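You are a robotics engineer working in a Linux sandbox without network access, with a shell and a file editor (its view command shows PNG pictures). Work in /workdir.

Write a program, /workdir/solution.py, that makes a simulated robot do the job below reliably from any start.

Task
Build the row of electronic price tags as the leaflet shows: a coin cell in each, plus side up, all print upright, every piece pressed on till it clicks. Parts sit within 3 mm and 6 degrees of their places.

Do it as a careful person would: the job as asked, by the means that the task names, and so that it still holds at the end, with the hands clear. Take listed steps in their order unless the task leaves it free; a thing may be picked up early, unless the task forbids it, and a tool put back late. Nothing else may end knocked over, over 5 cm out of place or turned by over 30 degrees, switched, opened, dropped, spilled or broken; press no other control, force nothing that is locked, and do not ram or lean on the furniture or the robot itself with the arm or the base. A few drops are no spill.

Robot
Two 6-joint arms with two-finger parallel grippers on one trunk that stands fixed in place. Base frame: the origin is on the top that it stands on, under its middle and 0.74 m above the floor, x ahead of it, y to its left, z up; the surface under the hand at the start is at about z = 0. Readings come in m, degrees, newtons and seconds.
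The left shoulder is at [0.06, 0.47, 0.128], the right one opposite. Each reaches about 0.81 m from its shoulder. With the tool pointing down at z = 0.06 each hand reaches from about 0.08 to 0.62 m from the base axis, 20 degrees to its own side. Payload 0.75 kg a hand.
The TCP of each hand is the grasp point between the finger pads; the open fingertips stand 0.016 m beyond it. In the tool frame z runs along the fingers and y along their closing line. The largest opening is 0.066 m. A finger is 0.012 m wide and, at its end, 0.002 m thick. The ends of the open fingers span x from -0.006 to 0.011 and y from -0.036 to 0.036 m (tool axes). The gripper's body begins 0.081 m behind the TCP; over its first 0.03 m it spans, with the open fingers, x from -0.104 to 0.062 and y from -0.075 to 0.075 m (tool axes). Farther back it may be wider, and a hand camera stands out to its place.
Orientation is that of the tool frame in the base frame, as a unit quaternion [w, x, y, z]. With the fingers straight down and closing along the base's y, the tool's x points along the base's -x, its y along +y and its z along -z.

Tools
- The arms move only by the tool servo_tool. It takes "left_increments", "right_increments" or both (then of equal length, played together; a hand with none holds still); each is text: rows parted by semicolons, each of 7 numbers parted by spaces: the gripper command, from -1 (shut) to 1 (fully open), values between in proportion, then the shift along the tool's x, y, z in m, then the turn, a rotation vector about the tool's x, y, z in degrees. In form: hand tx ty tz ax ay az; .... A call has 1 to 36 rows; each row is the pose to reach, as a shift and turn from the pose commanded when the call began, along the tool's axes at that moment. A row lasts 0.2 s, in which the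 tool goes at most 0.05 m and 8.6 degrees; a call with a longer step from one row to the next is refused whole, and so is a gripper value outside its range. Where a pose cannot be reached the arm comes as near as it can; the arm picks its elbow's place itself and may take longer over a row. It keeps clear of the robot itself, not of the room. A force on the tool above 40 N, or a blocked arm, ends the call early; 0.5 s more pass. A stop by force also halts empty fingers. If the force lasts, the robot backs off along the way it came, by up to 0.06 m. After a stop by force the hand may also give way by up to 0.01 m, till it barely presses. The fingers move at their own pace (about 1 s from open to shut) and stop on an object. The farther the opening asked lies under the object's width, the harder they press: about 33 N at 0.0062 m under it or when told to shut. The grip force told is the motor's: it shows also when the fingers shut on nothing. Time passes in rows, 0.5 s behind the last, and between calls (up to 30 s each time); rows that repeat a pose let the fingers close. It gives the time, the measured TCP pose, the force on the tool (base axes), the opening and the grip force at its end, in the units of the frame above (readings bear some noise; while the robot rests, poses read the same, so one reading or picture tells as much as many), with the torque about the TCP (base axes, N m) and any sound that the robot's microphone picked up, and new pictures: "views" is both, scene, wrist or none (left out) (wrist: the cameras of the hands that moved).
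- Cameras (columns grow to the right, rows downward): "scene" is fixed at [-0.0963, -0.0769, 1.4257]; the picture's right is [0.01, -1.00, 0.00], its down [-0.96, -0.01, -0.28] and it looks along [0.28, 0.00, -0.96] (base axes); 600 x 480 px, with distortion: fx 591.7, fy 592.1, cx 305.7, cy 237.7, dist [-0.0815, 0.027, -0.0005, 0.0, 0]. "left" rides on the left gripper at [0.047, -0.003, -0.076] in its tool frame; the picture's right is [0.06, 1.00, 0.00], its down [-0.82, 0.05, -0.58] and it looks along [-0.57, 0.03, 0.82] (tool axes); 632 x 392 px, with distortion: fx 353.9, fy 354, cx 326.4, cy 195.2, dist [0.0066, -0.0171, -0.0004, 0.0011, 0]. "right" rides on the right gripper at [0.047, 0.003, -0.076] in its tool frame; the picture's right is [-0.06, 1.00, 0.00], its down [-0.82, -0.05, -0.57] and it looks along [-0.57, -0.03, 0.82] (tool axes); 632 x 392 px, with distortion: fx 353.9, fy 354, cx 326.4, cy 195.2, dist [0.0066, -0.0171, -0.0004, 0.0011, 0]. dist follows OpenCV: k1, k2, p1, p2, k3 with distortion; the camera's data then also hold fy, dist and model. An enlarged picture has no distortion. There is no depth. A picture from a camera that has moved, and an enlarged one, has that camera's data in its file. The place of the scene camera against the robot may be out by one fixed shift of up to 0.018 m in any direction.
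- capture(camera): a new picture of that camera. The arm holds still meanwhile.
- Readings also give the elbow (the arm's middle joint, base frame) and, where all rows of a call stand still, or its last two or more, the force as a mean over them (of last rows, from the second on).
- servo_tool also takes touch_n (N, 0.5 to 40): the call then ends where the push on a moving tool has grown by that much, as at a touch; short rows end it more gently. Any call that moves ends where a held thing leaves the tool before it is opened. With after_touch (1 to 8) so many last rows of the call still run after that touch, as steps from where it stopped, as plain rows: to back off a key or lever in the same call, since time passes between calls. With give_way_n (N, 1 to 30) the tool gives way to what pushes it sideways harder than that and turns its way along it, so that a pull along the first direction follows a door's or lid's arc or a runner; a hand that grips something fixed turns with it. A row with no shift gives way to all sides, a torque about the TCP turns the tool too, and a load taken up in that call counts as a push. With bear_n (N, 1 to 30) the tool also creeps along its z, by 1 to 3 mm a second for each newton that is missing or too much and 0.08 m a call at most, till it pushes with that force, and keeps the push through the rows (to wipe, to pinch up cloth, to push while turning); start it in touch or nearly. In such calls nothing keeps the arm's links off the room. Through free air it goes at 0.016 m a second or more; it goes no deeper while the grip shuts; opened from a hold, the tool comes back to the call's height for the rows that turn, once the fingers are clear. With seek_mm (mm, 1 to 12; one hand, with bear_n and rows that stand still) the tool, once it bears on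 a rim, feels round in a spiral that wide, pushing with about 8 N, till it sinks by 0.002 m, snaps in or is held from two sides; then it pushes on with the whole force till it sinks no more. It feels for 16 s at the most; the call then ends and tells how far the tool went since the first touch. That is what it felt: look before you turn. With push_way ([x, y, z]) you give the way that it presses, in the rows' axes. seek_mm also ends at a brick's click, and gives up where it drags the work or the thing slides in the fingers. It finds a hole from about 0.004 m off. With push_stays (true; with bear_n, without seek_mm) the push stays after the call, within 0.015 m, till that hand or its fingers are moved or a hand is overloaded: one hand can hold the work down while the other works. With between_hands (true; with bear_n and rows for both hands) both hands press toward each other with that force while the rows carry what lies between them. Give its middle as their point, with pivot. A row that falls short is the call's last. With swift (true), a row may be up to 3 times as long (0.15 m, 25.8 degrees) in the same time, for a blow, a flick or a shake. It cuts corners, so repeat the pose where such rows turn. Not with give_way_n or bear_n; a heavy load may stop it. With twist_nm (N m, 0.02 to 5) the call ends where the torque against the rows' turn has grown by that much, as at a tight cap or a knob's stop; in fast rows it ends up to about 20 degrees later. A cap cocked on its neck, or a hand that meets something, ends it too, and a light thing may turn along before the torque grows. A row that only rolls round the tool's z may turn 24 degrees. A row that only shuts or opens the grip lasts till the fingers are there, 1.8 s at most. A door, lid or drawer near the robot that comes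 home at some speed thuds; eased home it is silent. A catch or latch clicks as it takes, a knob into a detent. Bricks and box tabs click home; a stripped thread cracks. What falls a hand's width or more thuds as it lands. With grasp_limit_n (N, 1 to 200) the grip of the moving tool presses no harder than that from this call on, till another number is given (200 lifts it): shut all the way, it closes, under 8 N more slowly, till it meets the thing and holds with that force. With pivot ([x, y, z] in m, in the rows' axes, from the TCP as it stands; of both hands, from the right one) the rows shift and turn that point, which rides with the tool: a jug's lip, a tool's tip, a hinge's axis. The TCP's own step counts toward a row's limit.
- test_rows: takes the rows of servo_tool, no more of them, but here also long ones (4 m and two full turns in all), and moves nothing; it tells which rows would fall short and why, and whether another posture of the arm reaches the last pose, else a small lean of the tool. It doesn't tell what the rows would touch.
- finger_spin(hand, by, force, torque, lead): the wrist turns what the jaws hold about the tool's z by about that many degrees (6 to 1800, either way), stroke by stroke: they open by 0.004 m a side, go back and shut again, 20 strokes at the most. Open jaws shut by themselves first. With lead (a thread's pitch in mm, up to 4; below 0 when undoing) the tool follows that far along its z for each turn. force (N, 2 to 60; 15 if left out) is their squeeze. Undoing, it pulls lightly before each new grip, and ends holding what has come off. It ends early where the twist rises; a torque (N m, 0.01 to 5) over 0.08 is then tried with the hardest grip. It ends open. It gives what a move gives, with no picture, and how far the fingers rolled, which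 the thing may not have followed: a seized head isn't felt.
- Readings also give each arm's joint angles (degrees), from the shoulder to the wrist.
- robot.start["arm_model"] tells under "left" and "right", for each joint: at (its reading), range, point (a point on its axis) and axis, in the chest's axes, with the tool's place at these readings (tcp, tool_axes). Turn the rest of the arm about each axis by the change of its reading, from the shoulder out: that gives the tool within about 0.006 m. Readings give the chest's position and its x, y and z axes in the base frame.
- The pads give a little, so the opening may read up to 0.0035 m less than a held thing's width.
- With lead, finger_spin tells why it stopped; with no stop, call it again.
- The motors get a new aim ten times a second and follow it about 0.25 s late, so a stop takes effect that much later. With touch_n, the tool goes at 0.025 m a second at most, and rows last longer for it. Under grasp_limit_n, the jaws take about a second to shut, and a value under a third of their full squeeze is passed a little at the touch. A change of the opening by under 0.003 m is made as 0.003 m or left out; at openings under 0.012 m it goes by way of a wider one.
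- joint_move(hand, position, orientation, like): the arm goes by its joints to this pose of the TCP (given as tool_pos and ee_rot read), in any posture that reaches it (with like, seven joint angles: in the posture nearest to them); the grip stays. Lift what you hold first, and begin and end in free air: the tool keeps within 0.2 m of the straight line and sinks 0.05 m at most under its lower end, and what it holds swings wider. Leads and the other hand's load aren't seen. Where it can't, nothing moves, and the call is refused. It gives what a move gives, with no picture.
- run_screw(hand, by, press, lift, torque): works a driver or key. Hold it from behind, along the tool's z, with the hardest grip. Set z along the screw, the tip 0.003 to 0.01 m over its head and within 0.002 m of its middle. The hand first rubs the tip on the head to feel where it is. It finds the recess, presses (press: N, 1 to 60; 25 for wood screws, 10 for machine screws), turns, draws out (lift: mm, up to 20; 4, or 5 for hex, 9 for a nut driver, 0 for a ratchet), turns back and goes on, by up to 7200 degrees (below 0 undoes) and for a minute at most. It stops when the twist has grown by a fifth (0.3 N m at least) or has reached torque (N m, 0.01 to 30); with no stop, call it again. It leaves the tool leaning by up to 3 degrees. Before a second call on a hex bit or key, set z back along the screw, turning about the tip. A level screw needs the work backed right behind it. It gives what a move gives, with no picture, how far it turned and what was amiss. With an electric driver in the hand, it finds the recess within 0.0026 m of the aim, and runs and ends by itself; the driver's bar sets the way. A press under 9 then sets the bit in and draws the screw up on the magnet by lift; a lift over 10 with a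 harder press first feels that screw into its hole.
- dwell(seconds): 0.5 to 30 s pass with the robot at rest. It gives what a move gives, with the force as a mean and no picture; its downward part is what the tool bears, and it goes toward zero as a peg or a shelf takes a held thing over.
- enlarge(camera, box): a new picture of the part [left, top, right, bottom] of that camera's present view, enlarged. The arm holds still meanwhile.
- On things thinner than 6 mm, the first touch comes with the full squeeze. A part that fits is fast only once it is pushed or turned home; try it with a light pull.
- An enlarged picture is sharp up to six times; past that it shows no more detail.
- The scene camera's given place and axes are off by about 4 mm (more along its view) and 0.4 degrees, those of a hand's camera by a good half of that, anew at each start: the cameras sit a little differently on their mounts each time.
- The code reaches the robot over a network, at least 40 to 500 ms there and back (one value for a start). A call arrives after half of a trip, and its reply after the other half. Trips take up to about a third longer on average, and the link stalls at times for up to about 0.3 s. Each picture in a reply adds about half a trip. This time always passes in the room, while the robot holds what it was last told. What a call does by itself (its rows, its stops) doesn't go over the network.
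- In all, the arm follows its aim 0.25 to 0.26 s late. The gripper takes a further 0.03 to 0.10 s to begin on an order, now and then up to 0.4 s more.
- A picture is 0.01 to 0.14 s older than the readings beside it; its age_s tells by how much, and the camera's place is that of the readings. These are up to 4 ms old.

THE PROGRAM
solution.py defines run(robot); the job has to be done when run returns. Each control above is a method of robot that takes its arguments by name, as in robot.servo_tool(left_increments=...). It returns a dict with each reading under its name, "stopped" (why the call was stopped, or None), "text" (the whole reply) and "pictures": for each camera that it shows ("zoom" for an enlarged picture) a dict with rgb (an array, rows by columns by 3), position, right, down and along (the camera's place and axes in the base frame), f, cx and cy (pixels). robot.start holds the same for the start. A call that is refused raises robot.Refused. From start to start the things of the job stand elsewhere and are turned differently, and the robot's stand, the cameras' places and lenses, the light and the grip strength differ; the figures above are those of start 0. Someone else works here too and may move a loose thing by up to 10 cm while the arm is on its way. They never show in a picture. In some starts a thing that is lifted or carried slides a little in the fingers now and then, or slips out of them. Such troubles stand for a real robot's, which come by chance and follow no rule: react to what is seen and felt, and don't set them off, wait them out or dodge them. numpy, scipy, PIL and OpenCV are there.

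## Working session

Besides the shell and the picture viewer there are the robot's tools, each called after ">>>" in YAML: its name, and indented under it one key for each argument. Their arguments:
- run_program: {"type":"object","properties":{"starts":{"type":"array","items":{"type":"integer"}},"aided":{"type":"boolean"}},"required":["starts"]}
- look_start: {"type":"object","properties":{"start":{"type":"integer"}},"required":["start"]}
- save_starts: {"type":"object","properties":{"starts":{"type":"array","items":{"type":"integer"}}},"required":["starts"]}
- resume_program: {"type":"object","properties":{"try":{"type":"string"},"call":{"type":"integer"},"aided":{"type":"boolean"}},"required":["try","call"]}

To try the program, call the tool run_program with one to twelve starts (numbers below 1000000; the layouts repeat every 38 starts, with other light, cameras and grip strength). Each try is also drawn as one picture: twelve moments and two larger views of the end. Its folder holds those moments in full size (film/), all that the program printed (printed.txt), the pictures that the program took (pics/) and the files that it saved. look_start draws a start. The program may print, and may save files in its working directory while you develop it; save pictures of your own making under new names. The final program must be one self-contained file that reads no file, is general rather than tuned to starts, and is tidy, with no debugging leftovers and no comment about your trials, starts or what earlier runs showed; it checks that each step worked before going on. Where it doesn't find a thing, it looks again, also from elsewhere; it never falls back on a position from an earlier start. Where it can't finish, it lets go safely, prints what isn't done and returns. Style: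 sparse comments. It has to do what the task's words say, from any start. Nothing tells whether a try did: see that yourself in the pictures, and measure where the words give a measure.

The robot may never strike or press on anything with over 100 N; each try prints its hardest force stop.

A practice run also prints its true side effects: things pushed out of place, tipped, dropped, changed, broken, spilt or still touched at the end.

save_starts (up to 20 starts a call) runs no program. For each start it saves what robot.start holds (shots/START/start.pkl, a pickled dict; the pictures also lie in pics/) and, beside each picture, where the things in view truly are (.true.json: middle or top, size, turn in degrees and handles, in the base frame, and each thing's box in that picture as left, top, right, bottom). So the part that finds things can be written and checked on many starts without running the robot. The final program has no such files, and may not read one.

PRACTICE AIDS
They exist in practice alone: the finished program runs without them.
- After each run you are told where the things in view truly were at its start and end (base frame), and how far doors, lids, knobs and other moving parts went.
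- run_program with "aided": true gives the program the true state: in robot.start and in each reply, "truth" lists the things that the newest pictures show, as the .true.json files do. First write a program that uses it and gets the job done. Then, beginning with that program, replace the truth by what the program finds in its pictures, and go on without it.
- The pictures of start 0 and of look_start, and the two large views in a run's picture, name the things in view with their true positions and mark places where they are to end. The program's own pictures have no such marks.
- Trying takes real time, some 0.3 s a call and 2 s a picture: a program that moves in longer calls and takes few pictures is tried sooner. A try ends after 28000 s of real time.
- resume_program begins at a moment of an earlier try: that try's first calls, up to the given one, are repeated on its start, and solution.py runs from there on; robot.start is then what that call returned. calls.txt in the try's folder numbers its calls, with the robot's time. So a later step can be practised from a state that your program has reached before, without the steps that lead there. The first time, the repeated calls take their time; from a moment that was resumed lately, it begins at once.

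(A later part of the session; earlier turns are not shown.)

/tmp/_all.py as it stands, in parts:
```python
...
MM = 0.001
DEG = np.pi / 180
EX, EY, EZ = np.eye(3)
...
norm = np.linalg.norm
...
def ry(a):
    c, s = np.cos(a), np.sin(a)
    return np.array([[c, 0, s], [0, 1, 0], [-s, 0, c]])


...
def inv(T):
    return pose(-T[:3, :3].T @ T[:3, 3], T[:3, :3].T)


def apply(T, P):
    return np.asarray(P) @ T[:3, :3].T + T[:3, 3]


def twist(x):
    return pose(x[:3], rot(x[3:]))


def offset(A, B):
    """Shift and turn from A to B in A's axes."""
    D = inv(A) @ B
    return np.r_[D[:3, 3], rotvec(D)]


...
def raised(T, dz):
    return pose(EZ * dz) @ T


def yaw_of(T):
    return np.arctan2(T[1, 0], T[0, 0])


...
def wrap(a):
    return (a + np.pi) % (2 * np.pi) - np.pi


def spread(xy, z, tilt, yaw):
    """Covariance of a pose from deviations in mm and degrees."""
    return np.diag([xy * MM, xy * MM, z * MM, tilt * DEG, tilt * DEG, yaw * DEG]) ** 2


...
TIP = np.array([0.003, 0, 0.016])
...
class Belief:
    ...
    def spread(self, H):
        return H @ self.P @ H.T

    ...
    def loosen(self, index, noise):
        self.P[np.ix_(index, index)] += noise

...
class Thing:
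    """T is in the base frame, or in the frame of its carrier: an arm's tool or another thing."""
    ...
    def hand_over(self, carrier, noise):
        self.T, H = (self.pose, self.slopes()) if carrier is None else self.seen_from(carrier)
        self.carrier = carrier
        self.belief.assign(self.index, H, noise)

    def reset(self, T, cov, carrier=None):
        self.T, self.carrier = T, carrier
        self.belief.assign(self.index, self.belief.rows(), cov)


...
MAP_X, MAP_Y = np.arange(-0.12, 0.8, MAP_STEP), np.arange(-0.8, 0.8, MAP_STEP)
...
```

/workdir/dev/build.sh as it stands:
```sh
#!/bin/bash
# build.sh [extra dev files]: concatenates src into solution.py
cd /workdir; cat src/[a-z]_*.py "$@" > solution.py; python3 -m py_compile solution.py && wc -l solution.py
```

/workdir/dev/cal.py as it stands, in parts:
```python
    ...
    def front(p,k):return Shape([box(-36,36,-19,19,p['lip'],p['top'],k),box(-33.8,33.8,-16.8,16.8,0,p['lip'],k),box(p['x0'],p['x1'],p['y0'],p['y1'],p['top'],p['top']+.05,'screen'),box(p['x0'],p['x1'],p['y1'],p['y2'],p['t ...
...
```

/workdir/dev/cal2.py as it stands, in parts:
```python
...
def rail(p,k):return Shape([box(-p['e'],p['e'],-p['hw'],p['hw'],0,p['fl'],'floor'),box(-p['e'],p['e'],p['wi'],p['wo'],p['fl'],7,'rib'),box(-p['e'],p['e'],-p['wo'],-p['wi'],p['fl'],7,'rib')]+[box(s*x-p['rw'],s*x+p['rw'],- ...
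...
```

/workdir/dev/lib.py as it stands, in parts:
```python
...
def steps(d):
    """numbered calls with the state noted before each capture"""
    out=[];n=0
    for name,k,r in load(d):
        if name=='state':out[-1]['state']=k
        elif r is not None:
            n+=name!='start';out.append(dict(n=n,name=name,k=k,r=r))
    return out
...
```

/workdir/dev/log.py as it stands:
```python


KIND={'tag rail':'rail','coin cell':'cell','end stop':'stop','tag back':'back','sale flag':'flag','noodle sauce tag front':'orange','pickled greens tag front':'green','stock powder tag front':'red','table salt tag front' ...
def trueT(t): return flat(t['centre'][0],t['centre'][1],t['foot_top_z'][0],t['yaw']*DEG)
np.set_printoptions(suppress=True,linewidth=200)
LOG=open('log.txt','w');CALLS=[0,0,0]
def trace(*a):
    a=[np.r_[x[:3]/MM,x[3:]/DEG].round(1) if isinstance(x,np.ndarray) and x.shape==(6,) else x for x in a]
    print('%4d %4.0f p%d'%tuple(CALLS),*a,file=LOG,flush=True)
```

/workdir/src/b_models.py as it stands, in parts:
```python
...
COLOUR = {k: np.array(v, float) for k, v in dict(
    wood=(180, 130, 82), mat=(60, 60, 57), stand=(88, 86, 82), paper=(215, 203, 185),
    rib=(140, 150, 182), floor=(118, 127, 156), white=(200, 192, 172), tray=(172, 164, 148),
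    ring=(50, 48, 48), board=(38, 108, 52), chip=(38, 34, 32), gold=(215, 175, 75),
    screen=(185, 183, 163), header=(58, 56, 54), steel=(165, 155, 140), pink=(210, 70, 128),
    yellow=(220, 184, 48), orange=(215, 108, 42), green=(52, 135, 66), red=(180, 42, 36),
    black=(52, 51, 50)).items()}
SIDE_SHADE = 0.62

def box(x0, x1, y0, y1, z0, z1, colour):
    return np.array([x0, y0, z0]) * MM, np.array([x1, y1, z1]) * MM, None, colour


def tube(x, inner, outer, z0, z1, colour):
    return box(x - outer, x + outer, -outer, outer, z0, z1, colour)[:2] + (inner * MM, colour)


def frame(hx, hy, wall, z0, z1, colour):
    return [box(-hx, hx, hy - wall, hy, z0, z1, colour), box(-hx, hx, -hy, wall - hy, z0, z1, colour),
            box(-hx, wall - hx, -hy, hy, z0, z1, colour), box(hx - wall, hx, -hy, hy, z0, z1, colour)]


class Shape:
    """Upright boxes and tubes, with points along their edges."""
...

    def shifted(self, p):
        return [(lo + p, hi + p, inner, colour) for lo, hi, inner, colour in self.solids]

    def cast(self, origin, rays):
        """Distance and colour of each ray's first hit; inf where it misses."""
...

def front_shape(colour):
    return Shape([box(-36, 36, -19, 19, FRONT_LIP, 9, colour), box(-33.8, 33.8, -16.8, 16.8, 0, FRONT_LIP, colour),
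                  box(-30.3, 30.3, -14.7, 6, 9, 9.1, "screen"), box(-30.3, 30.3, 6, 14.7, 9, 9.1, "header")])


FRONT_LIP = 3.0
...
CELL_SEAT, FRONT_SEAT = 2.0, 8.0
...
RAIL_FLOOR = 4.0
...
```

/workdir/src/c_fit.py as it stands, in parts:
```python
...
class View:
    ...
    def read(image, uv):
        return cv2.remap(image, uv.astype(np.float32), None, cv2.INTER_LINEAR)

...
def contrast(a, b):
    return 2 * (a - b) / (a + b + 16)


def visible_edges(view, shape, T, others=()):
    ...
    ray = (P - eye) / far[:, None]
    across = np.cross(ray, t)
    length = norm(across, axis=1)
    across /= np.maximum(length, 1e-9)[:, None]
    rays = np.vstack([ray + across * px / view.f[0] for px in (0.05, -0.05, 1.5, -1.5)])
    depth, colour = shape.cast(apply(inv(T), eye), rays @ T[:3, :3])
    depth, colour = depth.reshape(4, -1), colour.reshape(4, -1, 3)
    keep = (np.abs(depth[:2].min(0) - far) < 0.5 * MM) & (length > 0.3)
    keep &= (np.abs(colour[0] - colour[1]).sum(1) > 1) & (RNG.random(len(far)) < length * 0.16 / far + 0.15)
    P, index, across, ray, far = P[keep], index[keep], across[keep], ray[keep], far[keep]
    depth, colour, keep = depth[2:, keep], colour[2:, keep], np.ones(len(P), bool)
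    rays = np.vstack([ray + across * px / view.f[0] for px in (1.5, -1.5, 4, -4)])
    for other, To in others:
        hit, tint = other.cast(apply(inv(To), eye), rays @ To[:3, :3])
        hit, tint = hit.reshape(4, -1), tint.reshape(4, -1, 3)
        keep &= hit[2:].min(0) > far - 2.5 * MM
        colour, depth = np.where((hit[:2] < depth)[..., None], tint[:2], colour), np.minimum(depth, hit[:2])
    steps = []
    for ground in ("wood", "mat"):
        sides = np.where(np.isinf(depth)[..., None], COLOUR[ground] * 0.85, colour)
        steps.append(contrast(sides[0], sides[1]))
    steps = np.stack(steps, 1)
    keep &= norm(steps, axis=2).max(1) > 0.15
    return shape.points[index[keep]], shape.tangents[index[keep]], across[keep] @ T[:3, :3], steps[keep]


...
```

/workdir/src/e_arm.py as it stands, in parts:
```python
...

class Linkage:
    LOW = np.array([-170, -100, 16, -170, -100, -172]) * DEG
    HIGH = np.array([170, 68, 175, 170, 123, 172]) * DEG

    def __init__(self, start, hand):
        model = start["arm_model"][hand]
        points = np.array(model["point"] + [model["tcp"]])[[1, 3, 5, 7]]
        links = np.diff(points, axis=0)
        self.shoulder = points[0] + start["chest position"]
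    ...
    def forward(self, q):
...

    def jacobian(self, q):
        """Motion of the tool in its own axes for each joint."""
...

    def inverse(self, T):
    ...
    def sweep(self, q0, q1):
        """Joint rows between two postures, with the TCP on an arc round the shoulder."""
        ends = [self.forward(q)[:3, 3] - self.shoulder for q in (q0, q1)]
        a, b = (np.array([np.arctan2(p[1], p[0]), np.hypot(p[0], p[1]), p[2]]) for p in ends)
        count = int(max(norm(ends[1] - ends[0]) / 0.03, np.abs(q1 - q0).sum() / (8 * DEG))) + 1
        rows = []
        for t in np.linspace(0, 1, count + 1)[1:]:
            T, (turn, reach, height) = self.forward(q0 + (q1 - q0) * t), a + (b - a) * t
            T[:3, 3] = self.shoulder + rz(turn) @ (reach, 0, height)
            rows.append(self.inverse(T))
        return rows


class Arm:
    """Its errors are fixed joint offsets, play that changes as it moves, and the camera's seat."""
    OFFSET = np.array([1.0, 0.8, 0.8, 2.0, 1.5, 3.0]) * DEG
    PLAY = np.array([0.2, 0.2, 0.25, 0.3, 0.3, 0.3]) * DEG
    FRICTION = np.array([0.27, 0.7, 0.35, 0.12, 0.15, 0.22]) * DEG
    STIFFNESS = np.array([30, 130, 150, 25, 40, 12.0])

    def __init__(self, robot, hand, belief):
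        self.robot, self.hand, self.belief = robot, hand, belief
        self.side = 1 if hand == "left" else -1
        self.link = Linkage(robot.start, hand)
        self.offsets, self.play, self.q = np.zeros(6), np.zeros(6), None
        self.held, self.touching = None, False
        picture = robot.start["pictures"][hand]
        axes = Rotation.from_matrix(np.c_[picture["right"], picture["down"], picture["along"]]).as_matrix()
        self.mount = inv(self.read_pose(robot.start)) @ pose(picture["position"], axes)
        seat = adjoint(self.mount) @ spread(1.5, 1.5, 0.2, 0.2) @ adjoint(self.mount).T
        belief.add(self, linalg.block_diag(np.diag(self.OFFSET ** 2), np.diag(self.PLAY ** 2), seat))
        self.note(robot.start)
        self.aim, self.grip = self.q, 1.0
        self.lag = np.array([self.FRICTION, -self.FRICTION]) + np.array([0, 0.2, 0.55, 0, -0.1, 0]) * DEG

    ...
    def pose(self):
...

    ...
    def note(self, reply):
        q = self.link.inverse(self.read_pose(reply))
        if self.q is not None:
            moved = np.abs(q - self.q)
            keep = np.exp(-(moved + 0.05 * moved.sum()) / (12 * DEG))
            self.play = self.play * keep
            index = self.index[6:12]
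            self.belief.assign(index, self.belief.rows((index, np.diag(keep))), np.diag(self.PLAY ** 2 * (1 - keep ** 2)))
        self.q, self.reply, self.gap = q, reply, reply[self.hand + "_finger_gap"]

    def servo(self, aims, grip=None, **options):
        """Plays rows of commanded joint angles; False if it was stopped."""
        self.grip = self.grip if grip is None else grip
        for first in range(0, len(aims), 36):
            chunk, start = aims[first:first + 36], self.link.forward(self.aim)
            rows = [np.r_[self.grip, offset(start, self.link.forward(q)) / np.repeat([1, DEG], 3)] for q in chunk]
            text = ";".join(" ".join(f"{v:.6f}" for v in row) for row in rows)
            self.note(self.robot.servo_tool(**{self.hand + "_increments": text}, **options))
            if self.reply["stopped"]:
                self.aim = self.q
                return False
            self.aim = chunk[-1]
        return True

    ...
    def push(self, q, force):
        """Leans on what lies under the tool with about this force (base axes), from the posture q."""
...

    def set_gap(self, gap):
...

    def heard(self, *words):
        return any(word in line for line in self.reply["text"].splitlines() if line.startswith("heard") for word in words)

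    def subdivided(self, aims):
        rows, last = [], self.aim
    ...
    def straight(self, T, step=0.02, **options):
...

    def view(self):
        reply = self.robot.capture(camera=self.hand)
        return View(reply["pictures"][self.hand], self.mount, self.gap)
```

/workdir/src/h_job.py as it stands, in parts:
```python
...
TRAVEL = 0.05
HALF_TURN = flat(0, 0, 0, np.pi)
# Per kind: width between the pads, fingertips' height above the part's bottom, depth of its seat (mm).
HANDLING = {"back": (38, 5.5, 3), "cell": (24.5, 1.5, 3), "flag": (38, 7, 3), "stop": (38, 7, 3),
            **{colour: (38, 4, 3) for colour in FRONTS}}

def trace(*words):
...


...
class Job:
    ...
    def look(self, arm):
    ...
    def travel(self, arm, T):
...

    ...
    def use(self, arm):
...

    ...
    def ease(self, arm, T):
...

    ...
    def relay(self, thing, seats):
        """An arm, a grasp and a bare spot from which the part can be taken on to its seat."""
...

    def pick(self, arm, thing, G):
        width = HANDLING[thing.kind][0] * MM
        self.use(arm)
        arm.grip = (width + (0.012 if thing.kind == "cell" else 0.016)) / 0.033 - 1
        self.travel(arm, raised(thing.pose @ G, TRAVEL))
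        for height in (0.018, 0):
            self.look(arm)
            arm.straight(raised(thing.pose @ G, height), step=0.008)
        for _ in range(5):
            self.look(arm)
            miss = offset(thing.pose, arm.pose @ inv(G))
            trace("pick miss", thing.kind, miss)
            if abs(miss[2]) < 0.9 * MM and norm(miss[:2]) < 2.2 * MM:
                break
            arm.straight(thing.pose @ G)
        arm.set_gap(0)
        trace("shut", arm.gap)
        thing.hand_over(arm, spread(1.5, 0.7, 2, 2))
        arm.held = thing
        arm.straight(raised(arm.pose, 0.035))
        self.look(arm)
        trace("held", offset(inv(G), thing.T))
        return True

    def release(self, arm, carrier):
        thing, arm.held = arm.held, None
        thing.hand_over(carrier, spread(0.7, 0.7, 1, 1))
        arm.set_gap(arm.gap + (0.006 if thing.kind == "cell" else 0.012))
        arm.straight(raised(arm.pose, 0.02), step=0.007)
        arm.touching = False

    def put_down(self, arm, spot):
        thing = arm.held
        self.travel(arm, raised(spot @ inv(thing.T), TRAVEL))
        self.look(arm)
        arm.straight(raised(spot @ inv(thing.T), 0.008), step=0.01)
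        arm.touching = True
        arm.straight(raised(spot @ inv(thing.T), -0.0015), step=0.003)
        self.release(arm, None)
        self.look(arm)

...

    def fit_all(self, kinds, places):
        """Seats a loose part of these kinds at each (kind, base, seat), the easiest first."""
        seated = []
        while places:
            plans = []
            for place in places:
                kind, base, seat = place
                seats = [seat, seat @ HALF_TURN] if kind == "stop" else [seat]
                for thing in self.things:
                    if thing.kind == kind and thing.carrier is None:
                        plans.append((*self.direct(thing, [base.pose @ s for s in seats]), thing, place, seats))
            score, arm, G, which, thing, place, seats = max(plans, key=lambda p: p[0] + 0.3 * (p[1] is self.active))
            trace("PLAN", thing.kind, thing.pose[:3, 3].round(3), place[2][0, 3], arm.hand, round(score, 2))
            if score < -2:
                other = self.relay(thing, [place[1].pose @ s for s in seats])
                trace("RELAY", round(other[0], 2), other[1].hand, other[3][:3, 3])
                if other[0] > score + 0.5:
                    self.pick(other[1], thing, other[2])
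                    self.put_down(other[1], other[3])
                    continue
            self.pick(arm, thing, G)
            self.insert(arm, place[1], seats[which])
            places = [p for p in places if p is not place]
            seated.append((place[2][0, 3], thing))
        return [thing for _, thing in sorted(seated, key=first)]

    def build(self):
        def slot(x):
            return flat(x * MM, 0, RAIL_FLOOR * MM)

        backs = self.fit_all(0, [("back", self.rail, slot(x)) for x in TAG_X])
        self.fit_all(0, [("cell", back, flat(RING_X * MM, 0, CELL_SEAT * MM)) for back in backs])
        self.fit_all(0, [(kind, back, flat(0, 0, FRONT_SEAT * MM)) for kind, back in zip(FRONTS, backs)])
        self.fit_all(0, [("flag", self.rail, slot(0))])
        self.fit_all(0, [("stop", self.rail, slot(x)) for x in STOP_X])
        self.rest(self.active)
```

View /workdir/dev/m.png

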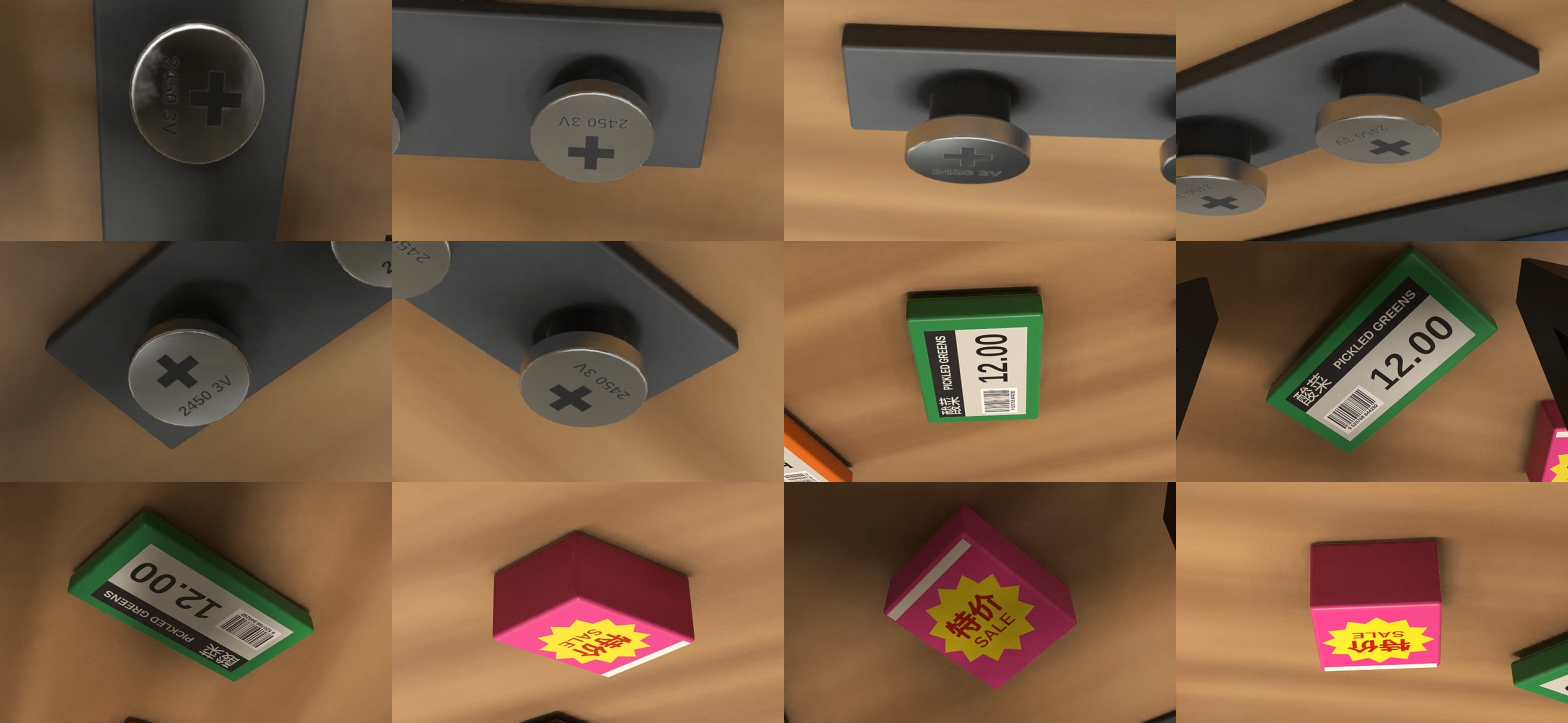

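```bash
cd /workdir; python3 - <<'E'
import re
p='src/b_models.py';s=open(p).read()
s=s.replace('''steel=(165, 155, 140), pink''','''plus=(88, 86, 82), pink''')
s=s.replace('''    black=(52, 51, 50)).items()}
''','''    black=(52, 51, 50), post=(34, 33, 32), steel=(-1, -0.95, -0.87)).items()}
SHINES = (55, 190)  # steel mirrors the room: its colour is a negative share of either of these
''')
i=s.index('def front_shape')
s=s[:i]+'''RAIL_FLOOR, CELL_SEAT, FRONT_SEAT, FRONT_LIP = 4.0, 2.0, 8.0, 2.3
RING_X, STAND_TOP = -12.0, 13.0
TAG_X, STOP_X, CELL_X = (-135.0, -57.0, 57.0, 135.0), (-185.0, 185.0), (-75.0, -25.0, 25.0, 75.0)
RIB_X = [side * x for x in (18, 96, 174, 196) for side in (-1, 1)]
FRONTS = ("orange", "green", "red", "black")
SHAPES = {
    "rail": Shape([box(-198, 198, -22, 22, 0, RAIL_FLOOR, "floor"),
                   box(-198, 198, 19.9, 22.2, RAIL_FLOOR, 7, "rib"), box(-198, 198, -22.2, -19.9, RAIL_FLOOR, 7, "rib")]
                  + [box(x - 2.05, x + 2.05, -19.9, 19.9, RAIL_FLOOR, 6.6, "rib") for x in RIB_X]),
    "back": Shape(frame(36, 19, 2, 0, 11, "white")
                  + [box(-34, 34, -17, 17, 0, 2, "tray"), tube(RING_X, 13.1, 15.1, 2, 6, "ring"),
                     box(-18.8, -4.9, -2.5, 2.5, 2, 2.3, "gold"), box(5.4, 33.4, -15, 15, 2, 3.7, "board"),
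                     box(13.8, 24.4, -5.3, 5, 3.7, 3.8, "chip")]),
    "cell": Shape([tube(0, 0, 12.2, 0.4, 4.8, "steel"),
                   box(-4.8, 4.8, 1.8, 4.5, 4.8, 5, "plus"), box(-1.35, 1.35, -1.7, 8, 4.8, 5, "plus")]),
    "stand": Shape([box(-100, 100, -20, 20, 0, 4, "stand")] + [tube(x, 0, 8.5, 4, STAND_TOP, "post") for x in CELL_X]),
    "flag": Shape([box(-15, 15, -19, 19, 0, 15.8, "pink"), box(-14.3, 14.3, 15.6, 18.3, 15.8, 15.9, "white")]),
    "stop": Shape([box(-7.9, 7.9, -19, 19, 0, 15.8, "yellow")]),
    **{colour: Shape([box(-36, 36, -19, 19, FRONT_LIP, 8.8, colour), box(-33.8, 33.8, -16.8, 16.8, 0, FRONT_LIP, colour),
                      box(-30.4, 30.4, -14.7, 5.8, 8.8, 8.9, "screen"), box(-30.4, 30.4, 5.8, 14.7, 8.8, 8.9, "header")])
       for colour in FRONTS},
}
'''
s=s.replace('''    def shifted(self, p):
        return [(lo + p, hi + p, inner, colour) for lo, hi, inner, colour in self.solids]

''','')
open(p,'w').write(s)
p='src/c_fit.py';s=open(p).read()
s=s.replace('''    for ground in ("wood", "mat"):
        sides = np.where(np.isinf(depth)[..., None], COLOUR[ground] * 0.85, colour)
        steps.append(contrast(sides[0], sides[1]))
''','''    for ground in ("wood", "mat"):
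        for shine in SHINES if (colour < 0).any() else SHINES[:1]:
            sides = np.where(np.isinf(depth)[..., None], COLOUR[ground] * 0.85, np.maximum(colour, -shine * colour))
            steps.append(contrast(sides[0], sides[1]))
''')
s=s.replace("keep &= (np.abs(colour[0] - colour[1]).sum(1) > 1)","keep &= (np.abs(colour[0] - colour[1]).sum(1) > 0.5)")
open(p,'w').write(s)
p='src/e_arm.py';s=open(p).read()
s=s.replace("np.array([30, 130, 150, 25, 40, 12.0])","np.array([43, 265, 227, 14, 37, 10.0])")
s=s.replace("        count = int(max(norm(ends[1] - ends[0]) / 0.03, np.abs(q1 - q0).sum() / (8 * DEG))) + 1\n",
"""        turn = norm(self.jacobian((q0 + q1) / 2)[3:] @ (q1 - q0))
        count = int(max(norm((b - a) * (max(a[1], b[1]), 1, 1)) / 0.036, turn / (7 * DEG))) + 1
""")
s=s.replace("self.held, self.touching = None, False","self.held, self.touching, self.clicks = None, False, 0")
s=s.replace('''        self.q, self.reply, self.gap = q, reply, reply[self.hand + "_finger_gap"]
''','''        self.q, self.reply, self.gap = q, reply, reply[self.hand + "_finger_gap"]
        self.clicks += any(line.startswith("heard") and ("snap" in line or "click" in line)
                           for line in reply["text"].splitlines())
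''')
s=s.replace('''    def heard(self, *words):
        return any(word in line for line in self.reply["text"].splitlines() if line.startswith("heard") for word in words)

''','')
s=s.replace('''        reply = self.robot.capture(camera=self.hand)
''','''        self.note(self.robot.capture(camera=self.hand))
        reply = self.reply
''')
open(p,'w').write(s)
E
grep -h "heard" runs/01*/log.txt | sed 's/.*heard/heard/' | cut -c1-80 | sort | uniq -c | sort -rn | head; grep -h '!!' runs/012*/log.txt | cut -c15-150 | sed 's/[0-9.]\+/N/g' | sort | uniq -c | sort -rn | head -12
```

```text
      2 heard: snap
      1 heard: snap'] [-0.1  0.4  2.6  0.  -0.2 -0.2]
      1 heard: snap'] [ 1.4 -1.   5.1  0.4  0.4  0. ]
      1 heard: snap / stops so far: 2, the hardest at 41 N
      1 heard: snap / stops so far: 13, the hardest at 46 N
    290  !! servo_tool None stops so far: N, the hardest at N N
    183 !! servo_tool None stops so far: N, the hardest at N N
     28  !! servo_tool stopped in row N (right hand): the force on the tool passed its limit at N N (the readings are from after the stop); the
     12 !! servo_tool stopped in row N (right hand): the force on the tool passed its limit at N N (the readings are from after the stop); the 
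      7  !! servo_tool stopped in row N (left hand): the force on the tool passed its limit at N N (the readings are from after the stop); the 
      4 !! servo_tool stopped in row N (left hand): the force on the tool passed its limit at N N (the readings are from after the stop); the c
      4 ! servo_tool None stops so far: N, the hardest at N N
      2 !! servo_tool None heard: snap / stops so far: N, the hardest at N N
      2 ! servo_tool stopped in row N (left hand): the force on the tool passed its limit at N N (the readings are from after the stop); the co
```

```bash
cd /workdir; python3 - <<'E'
p='src/h_job.py';s=open(p).read()
s=s.replace('''HANDLING = {"back": (38, 5.5, 3), "cell": (24.5, 1.5, 3), "flag": (38, 7, 3), "stop": (38, 7, 3),
            **{colour: (38, 4, 3) for colour in FRONTS}}''','''HANDLING = {"back": (38, 6, 3), "cell": (24.5, 2, 4), "flag": (38, 8, 3), "stop": (38, 8, 3),
            **{colour: (38, 4.5, 3) for colour in FRONTS}}''')
i=s.index('    def pick(self');j=s.index('    def fit_all')
s=s[:i]+'''    def pick(self, arm, thing, G):
        width = HANDLING[thing.kind][0] * MM
        self.use(arm)
        arm.grip = (width + (0.012 if thing.kind == "cell" else 0.016)) / 0.033 - 1
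        self.travel(arm, raised(thing.pose @ G, TRAVEL))
        for _ in range(8):
            if not self.look(arm).get(thing):
                return self.lose(thing, arm)
            miss = offset(thing.pose, arm.pose @ inv(G))
            trace("pick miss", thing.kind, miss)
            if abs(miss[2]) < (0.7 if thing.kind == "cell" else 1.1) * MM and norm(miss[:2]) < 2.2 * MM:
                break
            if self.room.ease(arm, thing.pose @ G) < -5:
                return False
            aside = norm(miss[:2])
            height = TRAVEL if aside > 0.035 else 0.02 if miss[2] > 0.03 or aside > 0.005 else 0
            arm.straight(raised(thing.pose @ G, height), step=0.008)
        arm.set_gap(0)
        trace("shut", arm.gap)
        if abs(arm.gap - width + MM) > 3 * MM:
            arm.set_gap(width + 0.014)
            self.belief.loosen(thing.index, spread(4, 1, 2, 8))
            return False
        thing.hand_over(arm, spread(1.5, 0.7, 2, 2))
        arm.held = thing
        arm.straight(raised(arm.pose, 0.035))
        self.look(arm)
        trace("held", offset(inv(G), thing.T))
        return True

    def release(self, arm, carrier):
        thing, arm.held = arm.held, None
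        thing.hand_over(carrier, spread(0.7, 1, 1.5, 1.5))
        arm.set_gap(arm.gap + (0.006 if thing.kind == "cell" else 0.012))
        arm.straight(raised(arm.pose, 0.02), step=0.007)
        arm.touching = False

    def put_down(self, arm, spot):
        thing = arm.held
        self.travel(arm, raised(spot @ inv(thing.T), TRAVEL))
        self.look(arm)
        arm.straight(raised(spot @ inv(thing.T), 0.008), step=0.01)
        arm.touching = True
        arm.straight(raised(spot @ inv(thing.T), -0.0015), step=0.003)
        self.release(arm, None)
        self.look(arm)

    def press(self, arm, base, forces):
        """Pushes ever harder until there is a click."""
        q, clicks = arm.q, arm.clicks
        for force in forces:
            steady = arm.push(q, -force * base.pose[:3, 2])
            trace("push", force, arm.reply.get(arm.hand + "_mean force"), arm.clicks - clicks, offset(arm.link.forward(q), arm.link.forward(arm.q)))
            if arm.clicks > clicks or not steady:
                break
        arm.push(q, -2 * EZ)
        self.belief.loosen(self.rail.index, spread(1.0, 0.2, 0.2, 0.3))

    def misfit(self, arm, thing, base, seat):
        """Looks, and tells how far the part is beside and above its seat."""
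        fits = self.look(arm)
        miss = offset(base.pose @ seat, thing.pose)
        trace("  miss", thing.kind, miss, bool(fits.get(thing)), bool(fits.get(base)), TRUTH(arm, thing, base, seat))
        corners = thing.shape.corners
        return norm(miss[:2]) if thing.kind == "cell" else np.abs(apply(twist(miss), corners) - corners)[:, :2].max(), miss[2]

    def insert(self, arm, base, seat):
        thing, clicks, presses = arm.held, arm.clicks, 0
        depth = HANDLING[thing.kind][2] * MM

        def goal(height):
            return base.pose @ raised(seat, height) @ inv(thing.T)

        self.travel(arm, goal(0.04))
        self.look(arm)
        arm.straight(goal(depth + 0.010), step=0.01)
        self.look(arm)
        for attempt in range(8):
            arm.straight(goal(depth + 0.003))
            arm.touching = False
            trace("hover")
            if self.misfit(arm, thing, base, seat)[0] > 2 * MM and attempt < 7:
                continue
            arm.touching = True
            arm.straight(goal(0.001), step=0.002)
            arm.push(arm.q, -4 * EZ)
            self.belief.loosen(self.rail.index, spread(0.5, 0.1, 0.1, 0.15))
            trace("down")
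            beside, above = self.misfit(arm, thing, base, seat)
            if arm.clicks == clicks and beside < (1.5 + 0.15 * attempt) * MM:
                if thing.kind == "cell":
                    break
                self.press(arm, base, (10, 15, 20, 25, 30))
                trace("pressed")
                self.misfit(arm, thing, base, seat)
                presses += 1
            if arm.clicks > clicks or presses == 2:
                break
        self.release(arm, base)
        for attempt in range(2):
            trace("left")
            self.misfit(arm, thing, base, seat)
            if arm.clicks > clicks:
                break
            self.poke(arm, thing, base)
        if arm.clicks == clicks:
            trace("NO CLICK", thing.kind)
            self.misfit(arm, thing, base, seat)
            thing.hand_over(None, spread(0.3, 0.3, 0.3, 0.3))
            return False
        trace("SEATED", thing.kind, attempt)
        self.misfit(arm, thing, base, seat)
        thing.reset(seat, spread(0.25, 0.3, 0.2, 0.2 if thing.kind != "cell" else 5), base)
        if thing.kind in FRONTS:
            for other in self.things:
                other.covered |= other is base or other.kind == "cell" and other.carrier is base
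        return True

    def poke(self, arm, thing, base):
        """Presses on the part's middle with the fingers shut."""
        G = inv(thing.pose) @ arm.pose
        G[:3, 3] += (0, 0, 6 * MM if thing.kind == "back" else thing.shape.hi[:, 2].max()) - apply(G, TIP)
        arm.set_gap(0)
        arm.straight(raised(thing.pose @ G, 0.004))
        arm.touching = True
        arm.straight(thing.pose @ G, step=0.002)
        self.press(arm, base, (5, 10, 15, 20, 25, 30))
        self.belief.loosen(thing.index, spread(0.7, 1, 1, 1))
        arm.straight(raised(arm.pose, 0.025), step=0.007)
        arm.touching = False
        arm.set_gap(0.05)

'''+s[j:]
s=s.replace('''        while places:
            plans = []''','''        for _ in range(4 * len(places) + 4):
            if not places:
                break
            plans = []''')
s=s.replace('''            if score < -2:
                other = self.relay(thing, [place[1].pose @ s for s in seats])
                trace("RELAY", round(other[0], 2), other[1].hand, other[3][:3, 3])
                if other[0] > score + 0.5:
                    self.pick(other[1], thing, other[2])
                    self.put_down(other[1], other[3])
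                    continue
            self.pick(arm, thing, G)
            self.insert(arm, place[1], seats[which])
            places = [p for p in places if p is not place]
            seated.append((place[2][0, 3], thing))
''','''            spot = None
            if score < -2:
                other = self.relay(thing, [place[1].pose @ s for s in seats])
                trace("RELAY", round(other[0], 2), other[1].hand, other[3][:3, 3])
                if other[0] > score + 0.5:
                    _, arm, G, spot = other
            try:
                if not self.pick(arm, thing, G):
                    continue
                if spot is not None:
                    self.put_down(arm, spot)
                elif self.insert(arm, place[1], seats[which]):
                    places = [p for p in places if p is not place]
                    seated.append((place[1].T[0, 3], place[2][0, 3], thing))
            except Slipped:
                trace("SLIPPED", thing.kind)
                arm.held, arm.touching = None, False
                thing.hand_over(None, spread(1, 1, 1, 1))
                self.lose(thing, arm)
''')
s=s.replace("return [thing for _, thing in sorted(seated, key=first)]","return [entry[2] for entry in sorted(seated, key=lambda entry: entry[:2])]")
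s=s.replace("seated.append((place[1].T[0, 3], place[2][0, 3], thing))","seated.append((0, place[2][0, 3], thing))")
s=s.replace("def fit_all(self, kinds, places)","def fit_all(self, places)").replace("fit_all(0, ","fit_all(")
open(p,'w').write(s)
p='src/e_arm.py';s=open(p).read()
s=s.replace('''            if self.reply["stopped"]:
                self.aim = self.q
                return False
            self.aim = chunk[-1]
''','''            self.aim = self.q if self.reply["stopped"] else chunk[-1]
            if self.held and self.gap < 0.016 + 0.5 * (self.held.shape.size[1] - 0.016):
                raise Slipped
            if self.reply["stopped"]:
                return False
''')
s=s.replace('''class Linkage:''','''class Slipped(Exception):
    """A held part has left the fingers."""


class Linkage:''')
open(p,'w').write(s)
E
cat >> dev/log.py <<'E'
def _near(tr,t):
    c=[x for x in tr if KIND.get(x['name'])==t.kind]
    return min(c,key=lambda x:norm(np.array(x['centre'])-t.pose[:3,3])) if c else None
def TRUTH(arm,thing,base,seat):
    tr=arm.reply.get('truth') or [];a,b=_near(tr,thing),_near(tr,base)
    if not(a and b):return ''
    B=trueT(b)
    if abs(wrap(yaw_of(B)-yaw_of(base.pose)))>2:B=B@HALF_TURN
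    d=apply(inv(B@seat),[*a['centre'][:2],a['foot_top_z'][0]])/MM
    return 'true %.1f %.1f %.0f yaw %.0f tilt %d'%(*d,wrap((a['yaw']*DEG-yaw_of(B@seat))*2)/2/DEG,a['tilt'])
E
cat > dev/x3.py <<'E'
def _lose(j,thing,arm):
    j.travel(arm,raised(arm.pose,.08));arm.set_gap(.06);arm.view()
    tr=j.robot.capture(camera='scene')['truth']+arm.reply['truth']
    c=[t for t in tr if KIND.get(t['name'])==thing.kind and all(o is thing or o.kind!=thing.kind or norm(o.pose[:2,3]-t['centre'][:2])>.012 for o in j.things)]
    trace('LOST',thing.kind,thing.pose[:3,3].round(3),[(t['centre'],t['tilt']) for t in c])
    if c:thing.reset(trueT(c[0]),spread(1,1,1+min(c[0]['tilt'],10),2))
    return False
Job.lose=_lose
def run(robot):
    j=Job(robot)
    tr=robot.start['truth']
    for a in j.arms:
        T=pose([.28,a.side*.47,.25],ry(np.pi));q=Rotation.from_matrix(T[:3,:3]).as_quat()
        a.note(robot.joint_move(hand=a.hand,position=list(T[:3,3]),orientation=[q[3],*q[:3]]));a.aim=a.link.inverse(T)
    tr=list({(t['name'],tuple(np.round(t['centre'],2))):t for t in tr+robot.capture(camera='scene')['truth']}.values())
    j.things=[Thing(j.belief,KIND[t['name']],trueT(t),spread(.5,.4,.3+t['tilt'],.4)) for t in tr if t['name'] in KIND]
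    print(sorted(t.kind for t in j.things))
    j.rail=[t for t in j.things if t.kind=='rail'][0]
    if yaw_of(j.rail.T)>0:j.rail.T=j.rail.T@HALF_TURN
    j.room.front[:]=max(t.T[0,3] for t in j.things)+.04;j.room.bare[:]=True;j.room.bare[MAP_X>j.rail.T[0,3]-.06]=False
    j.build()
E
sed -i "s/'table salt tag front':'black'}/'table salt tag front':'black','cell stand':'stand'}/" dev/log.py
dev/build.sh dev/log.py dev/x3.py dev/rec.py
```

```text
1091 solution.py
```

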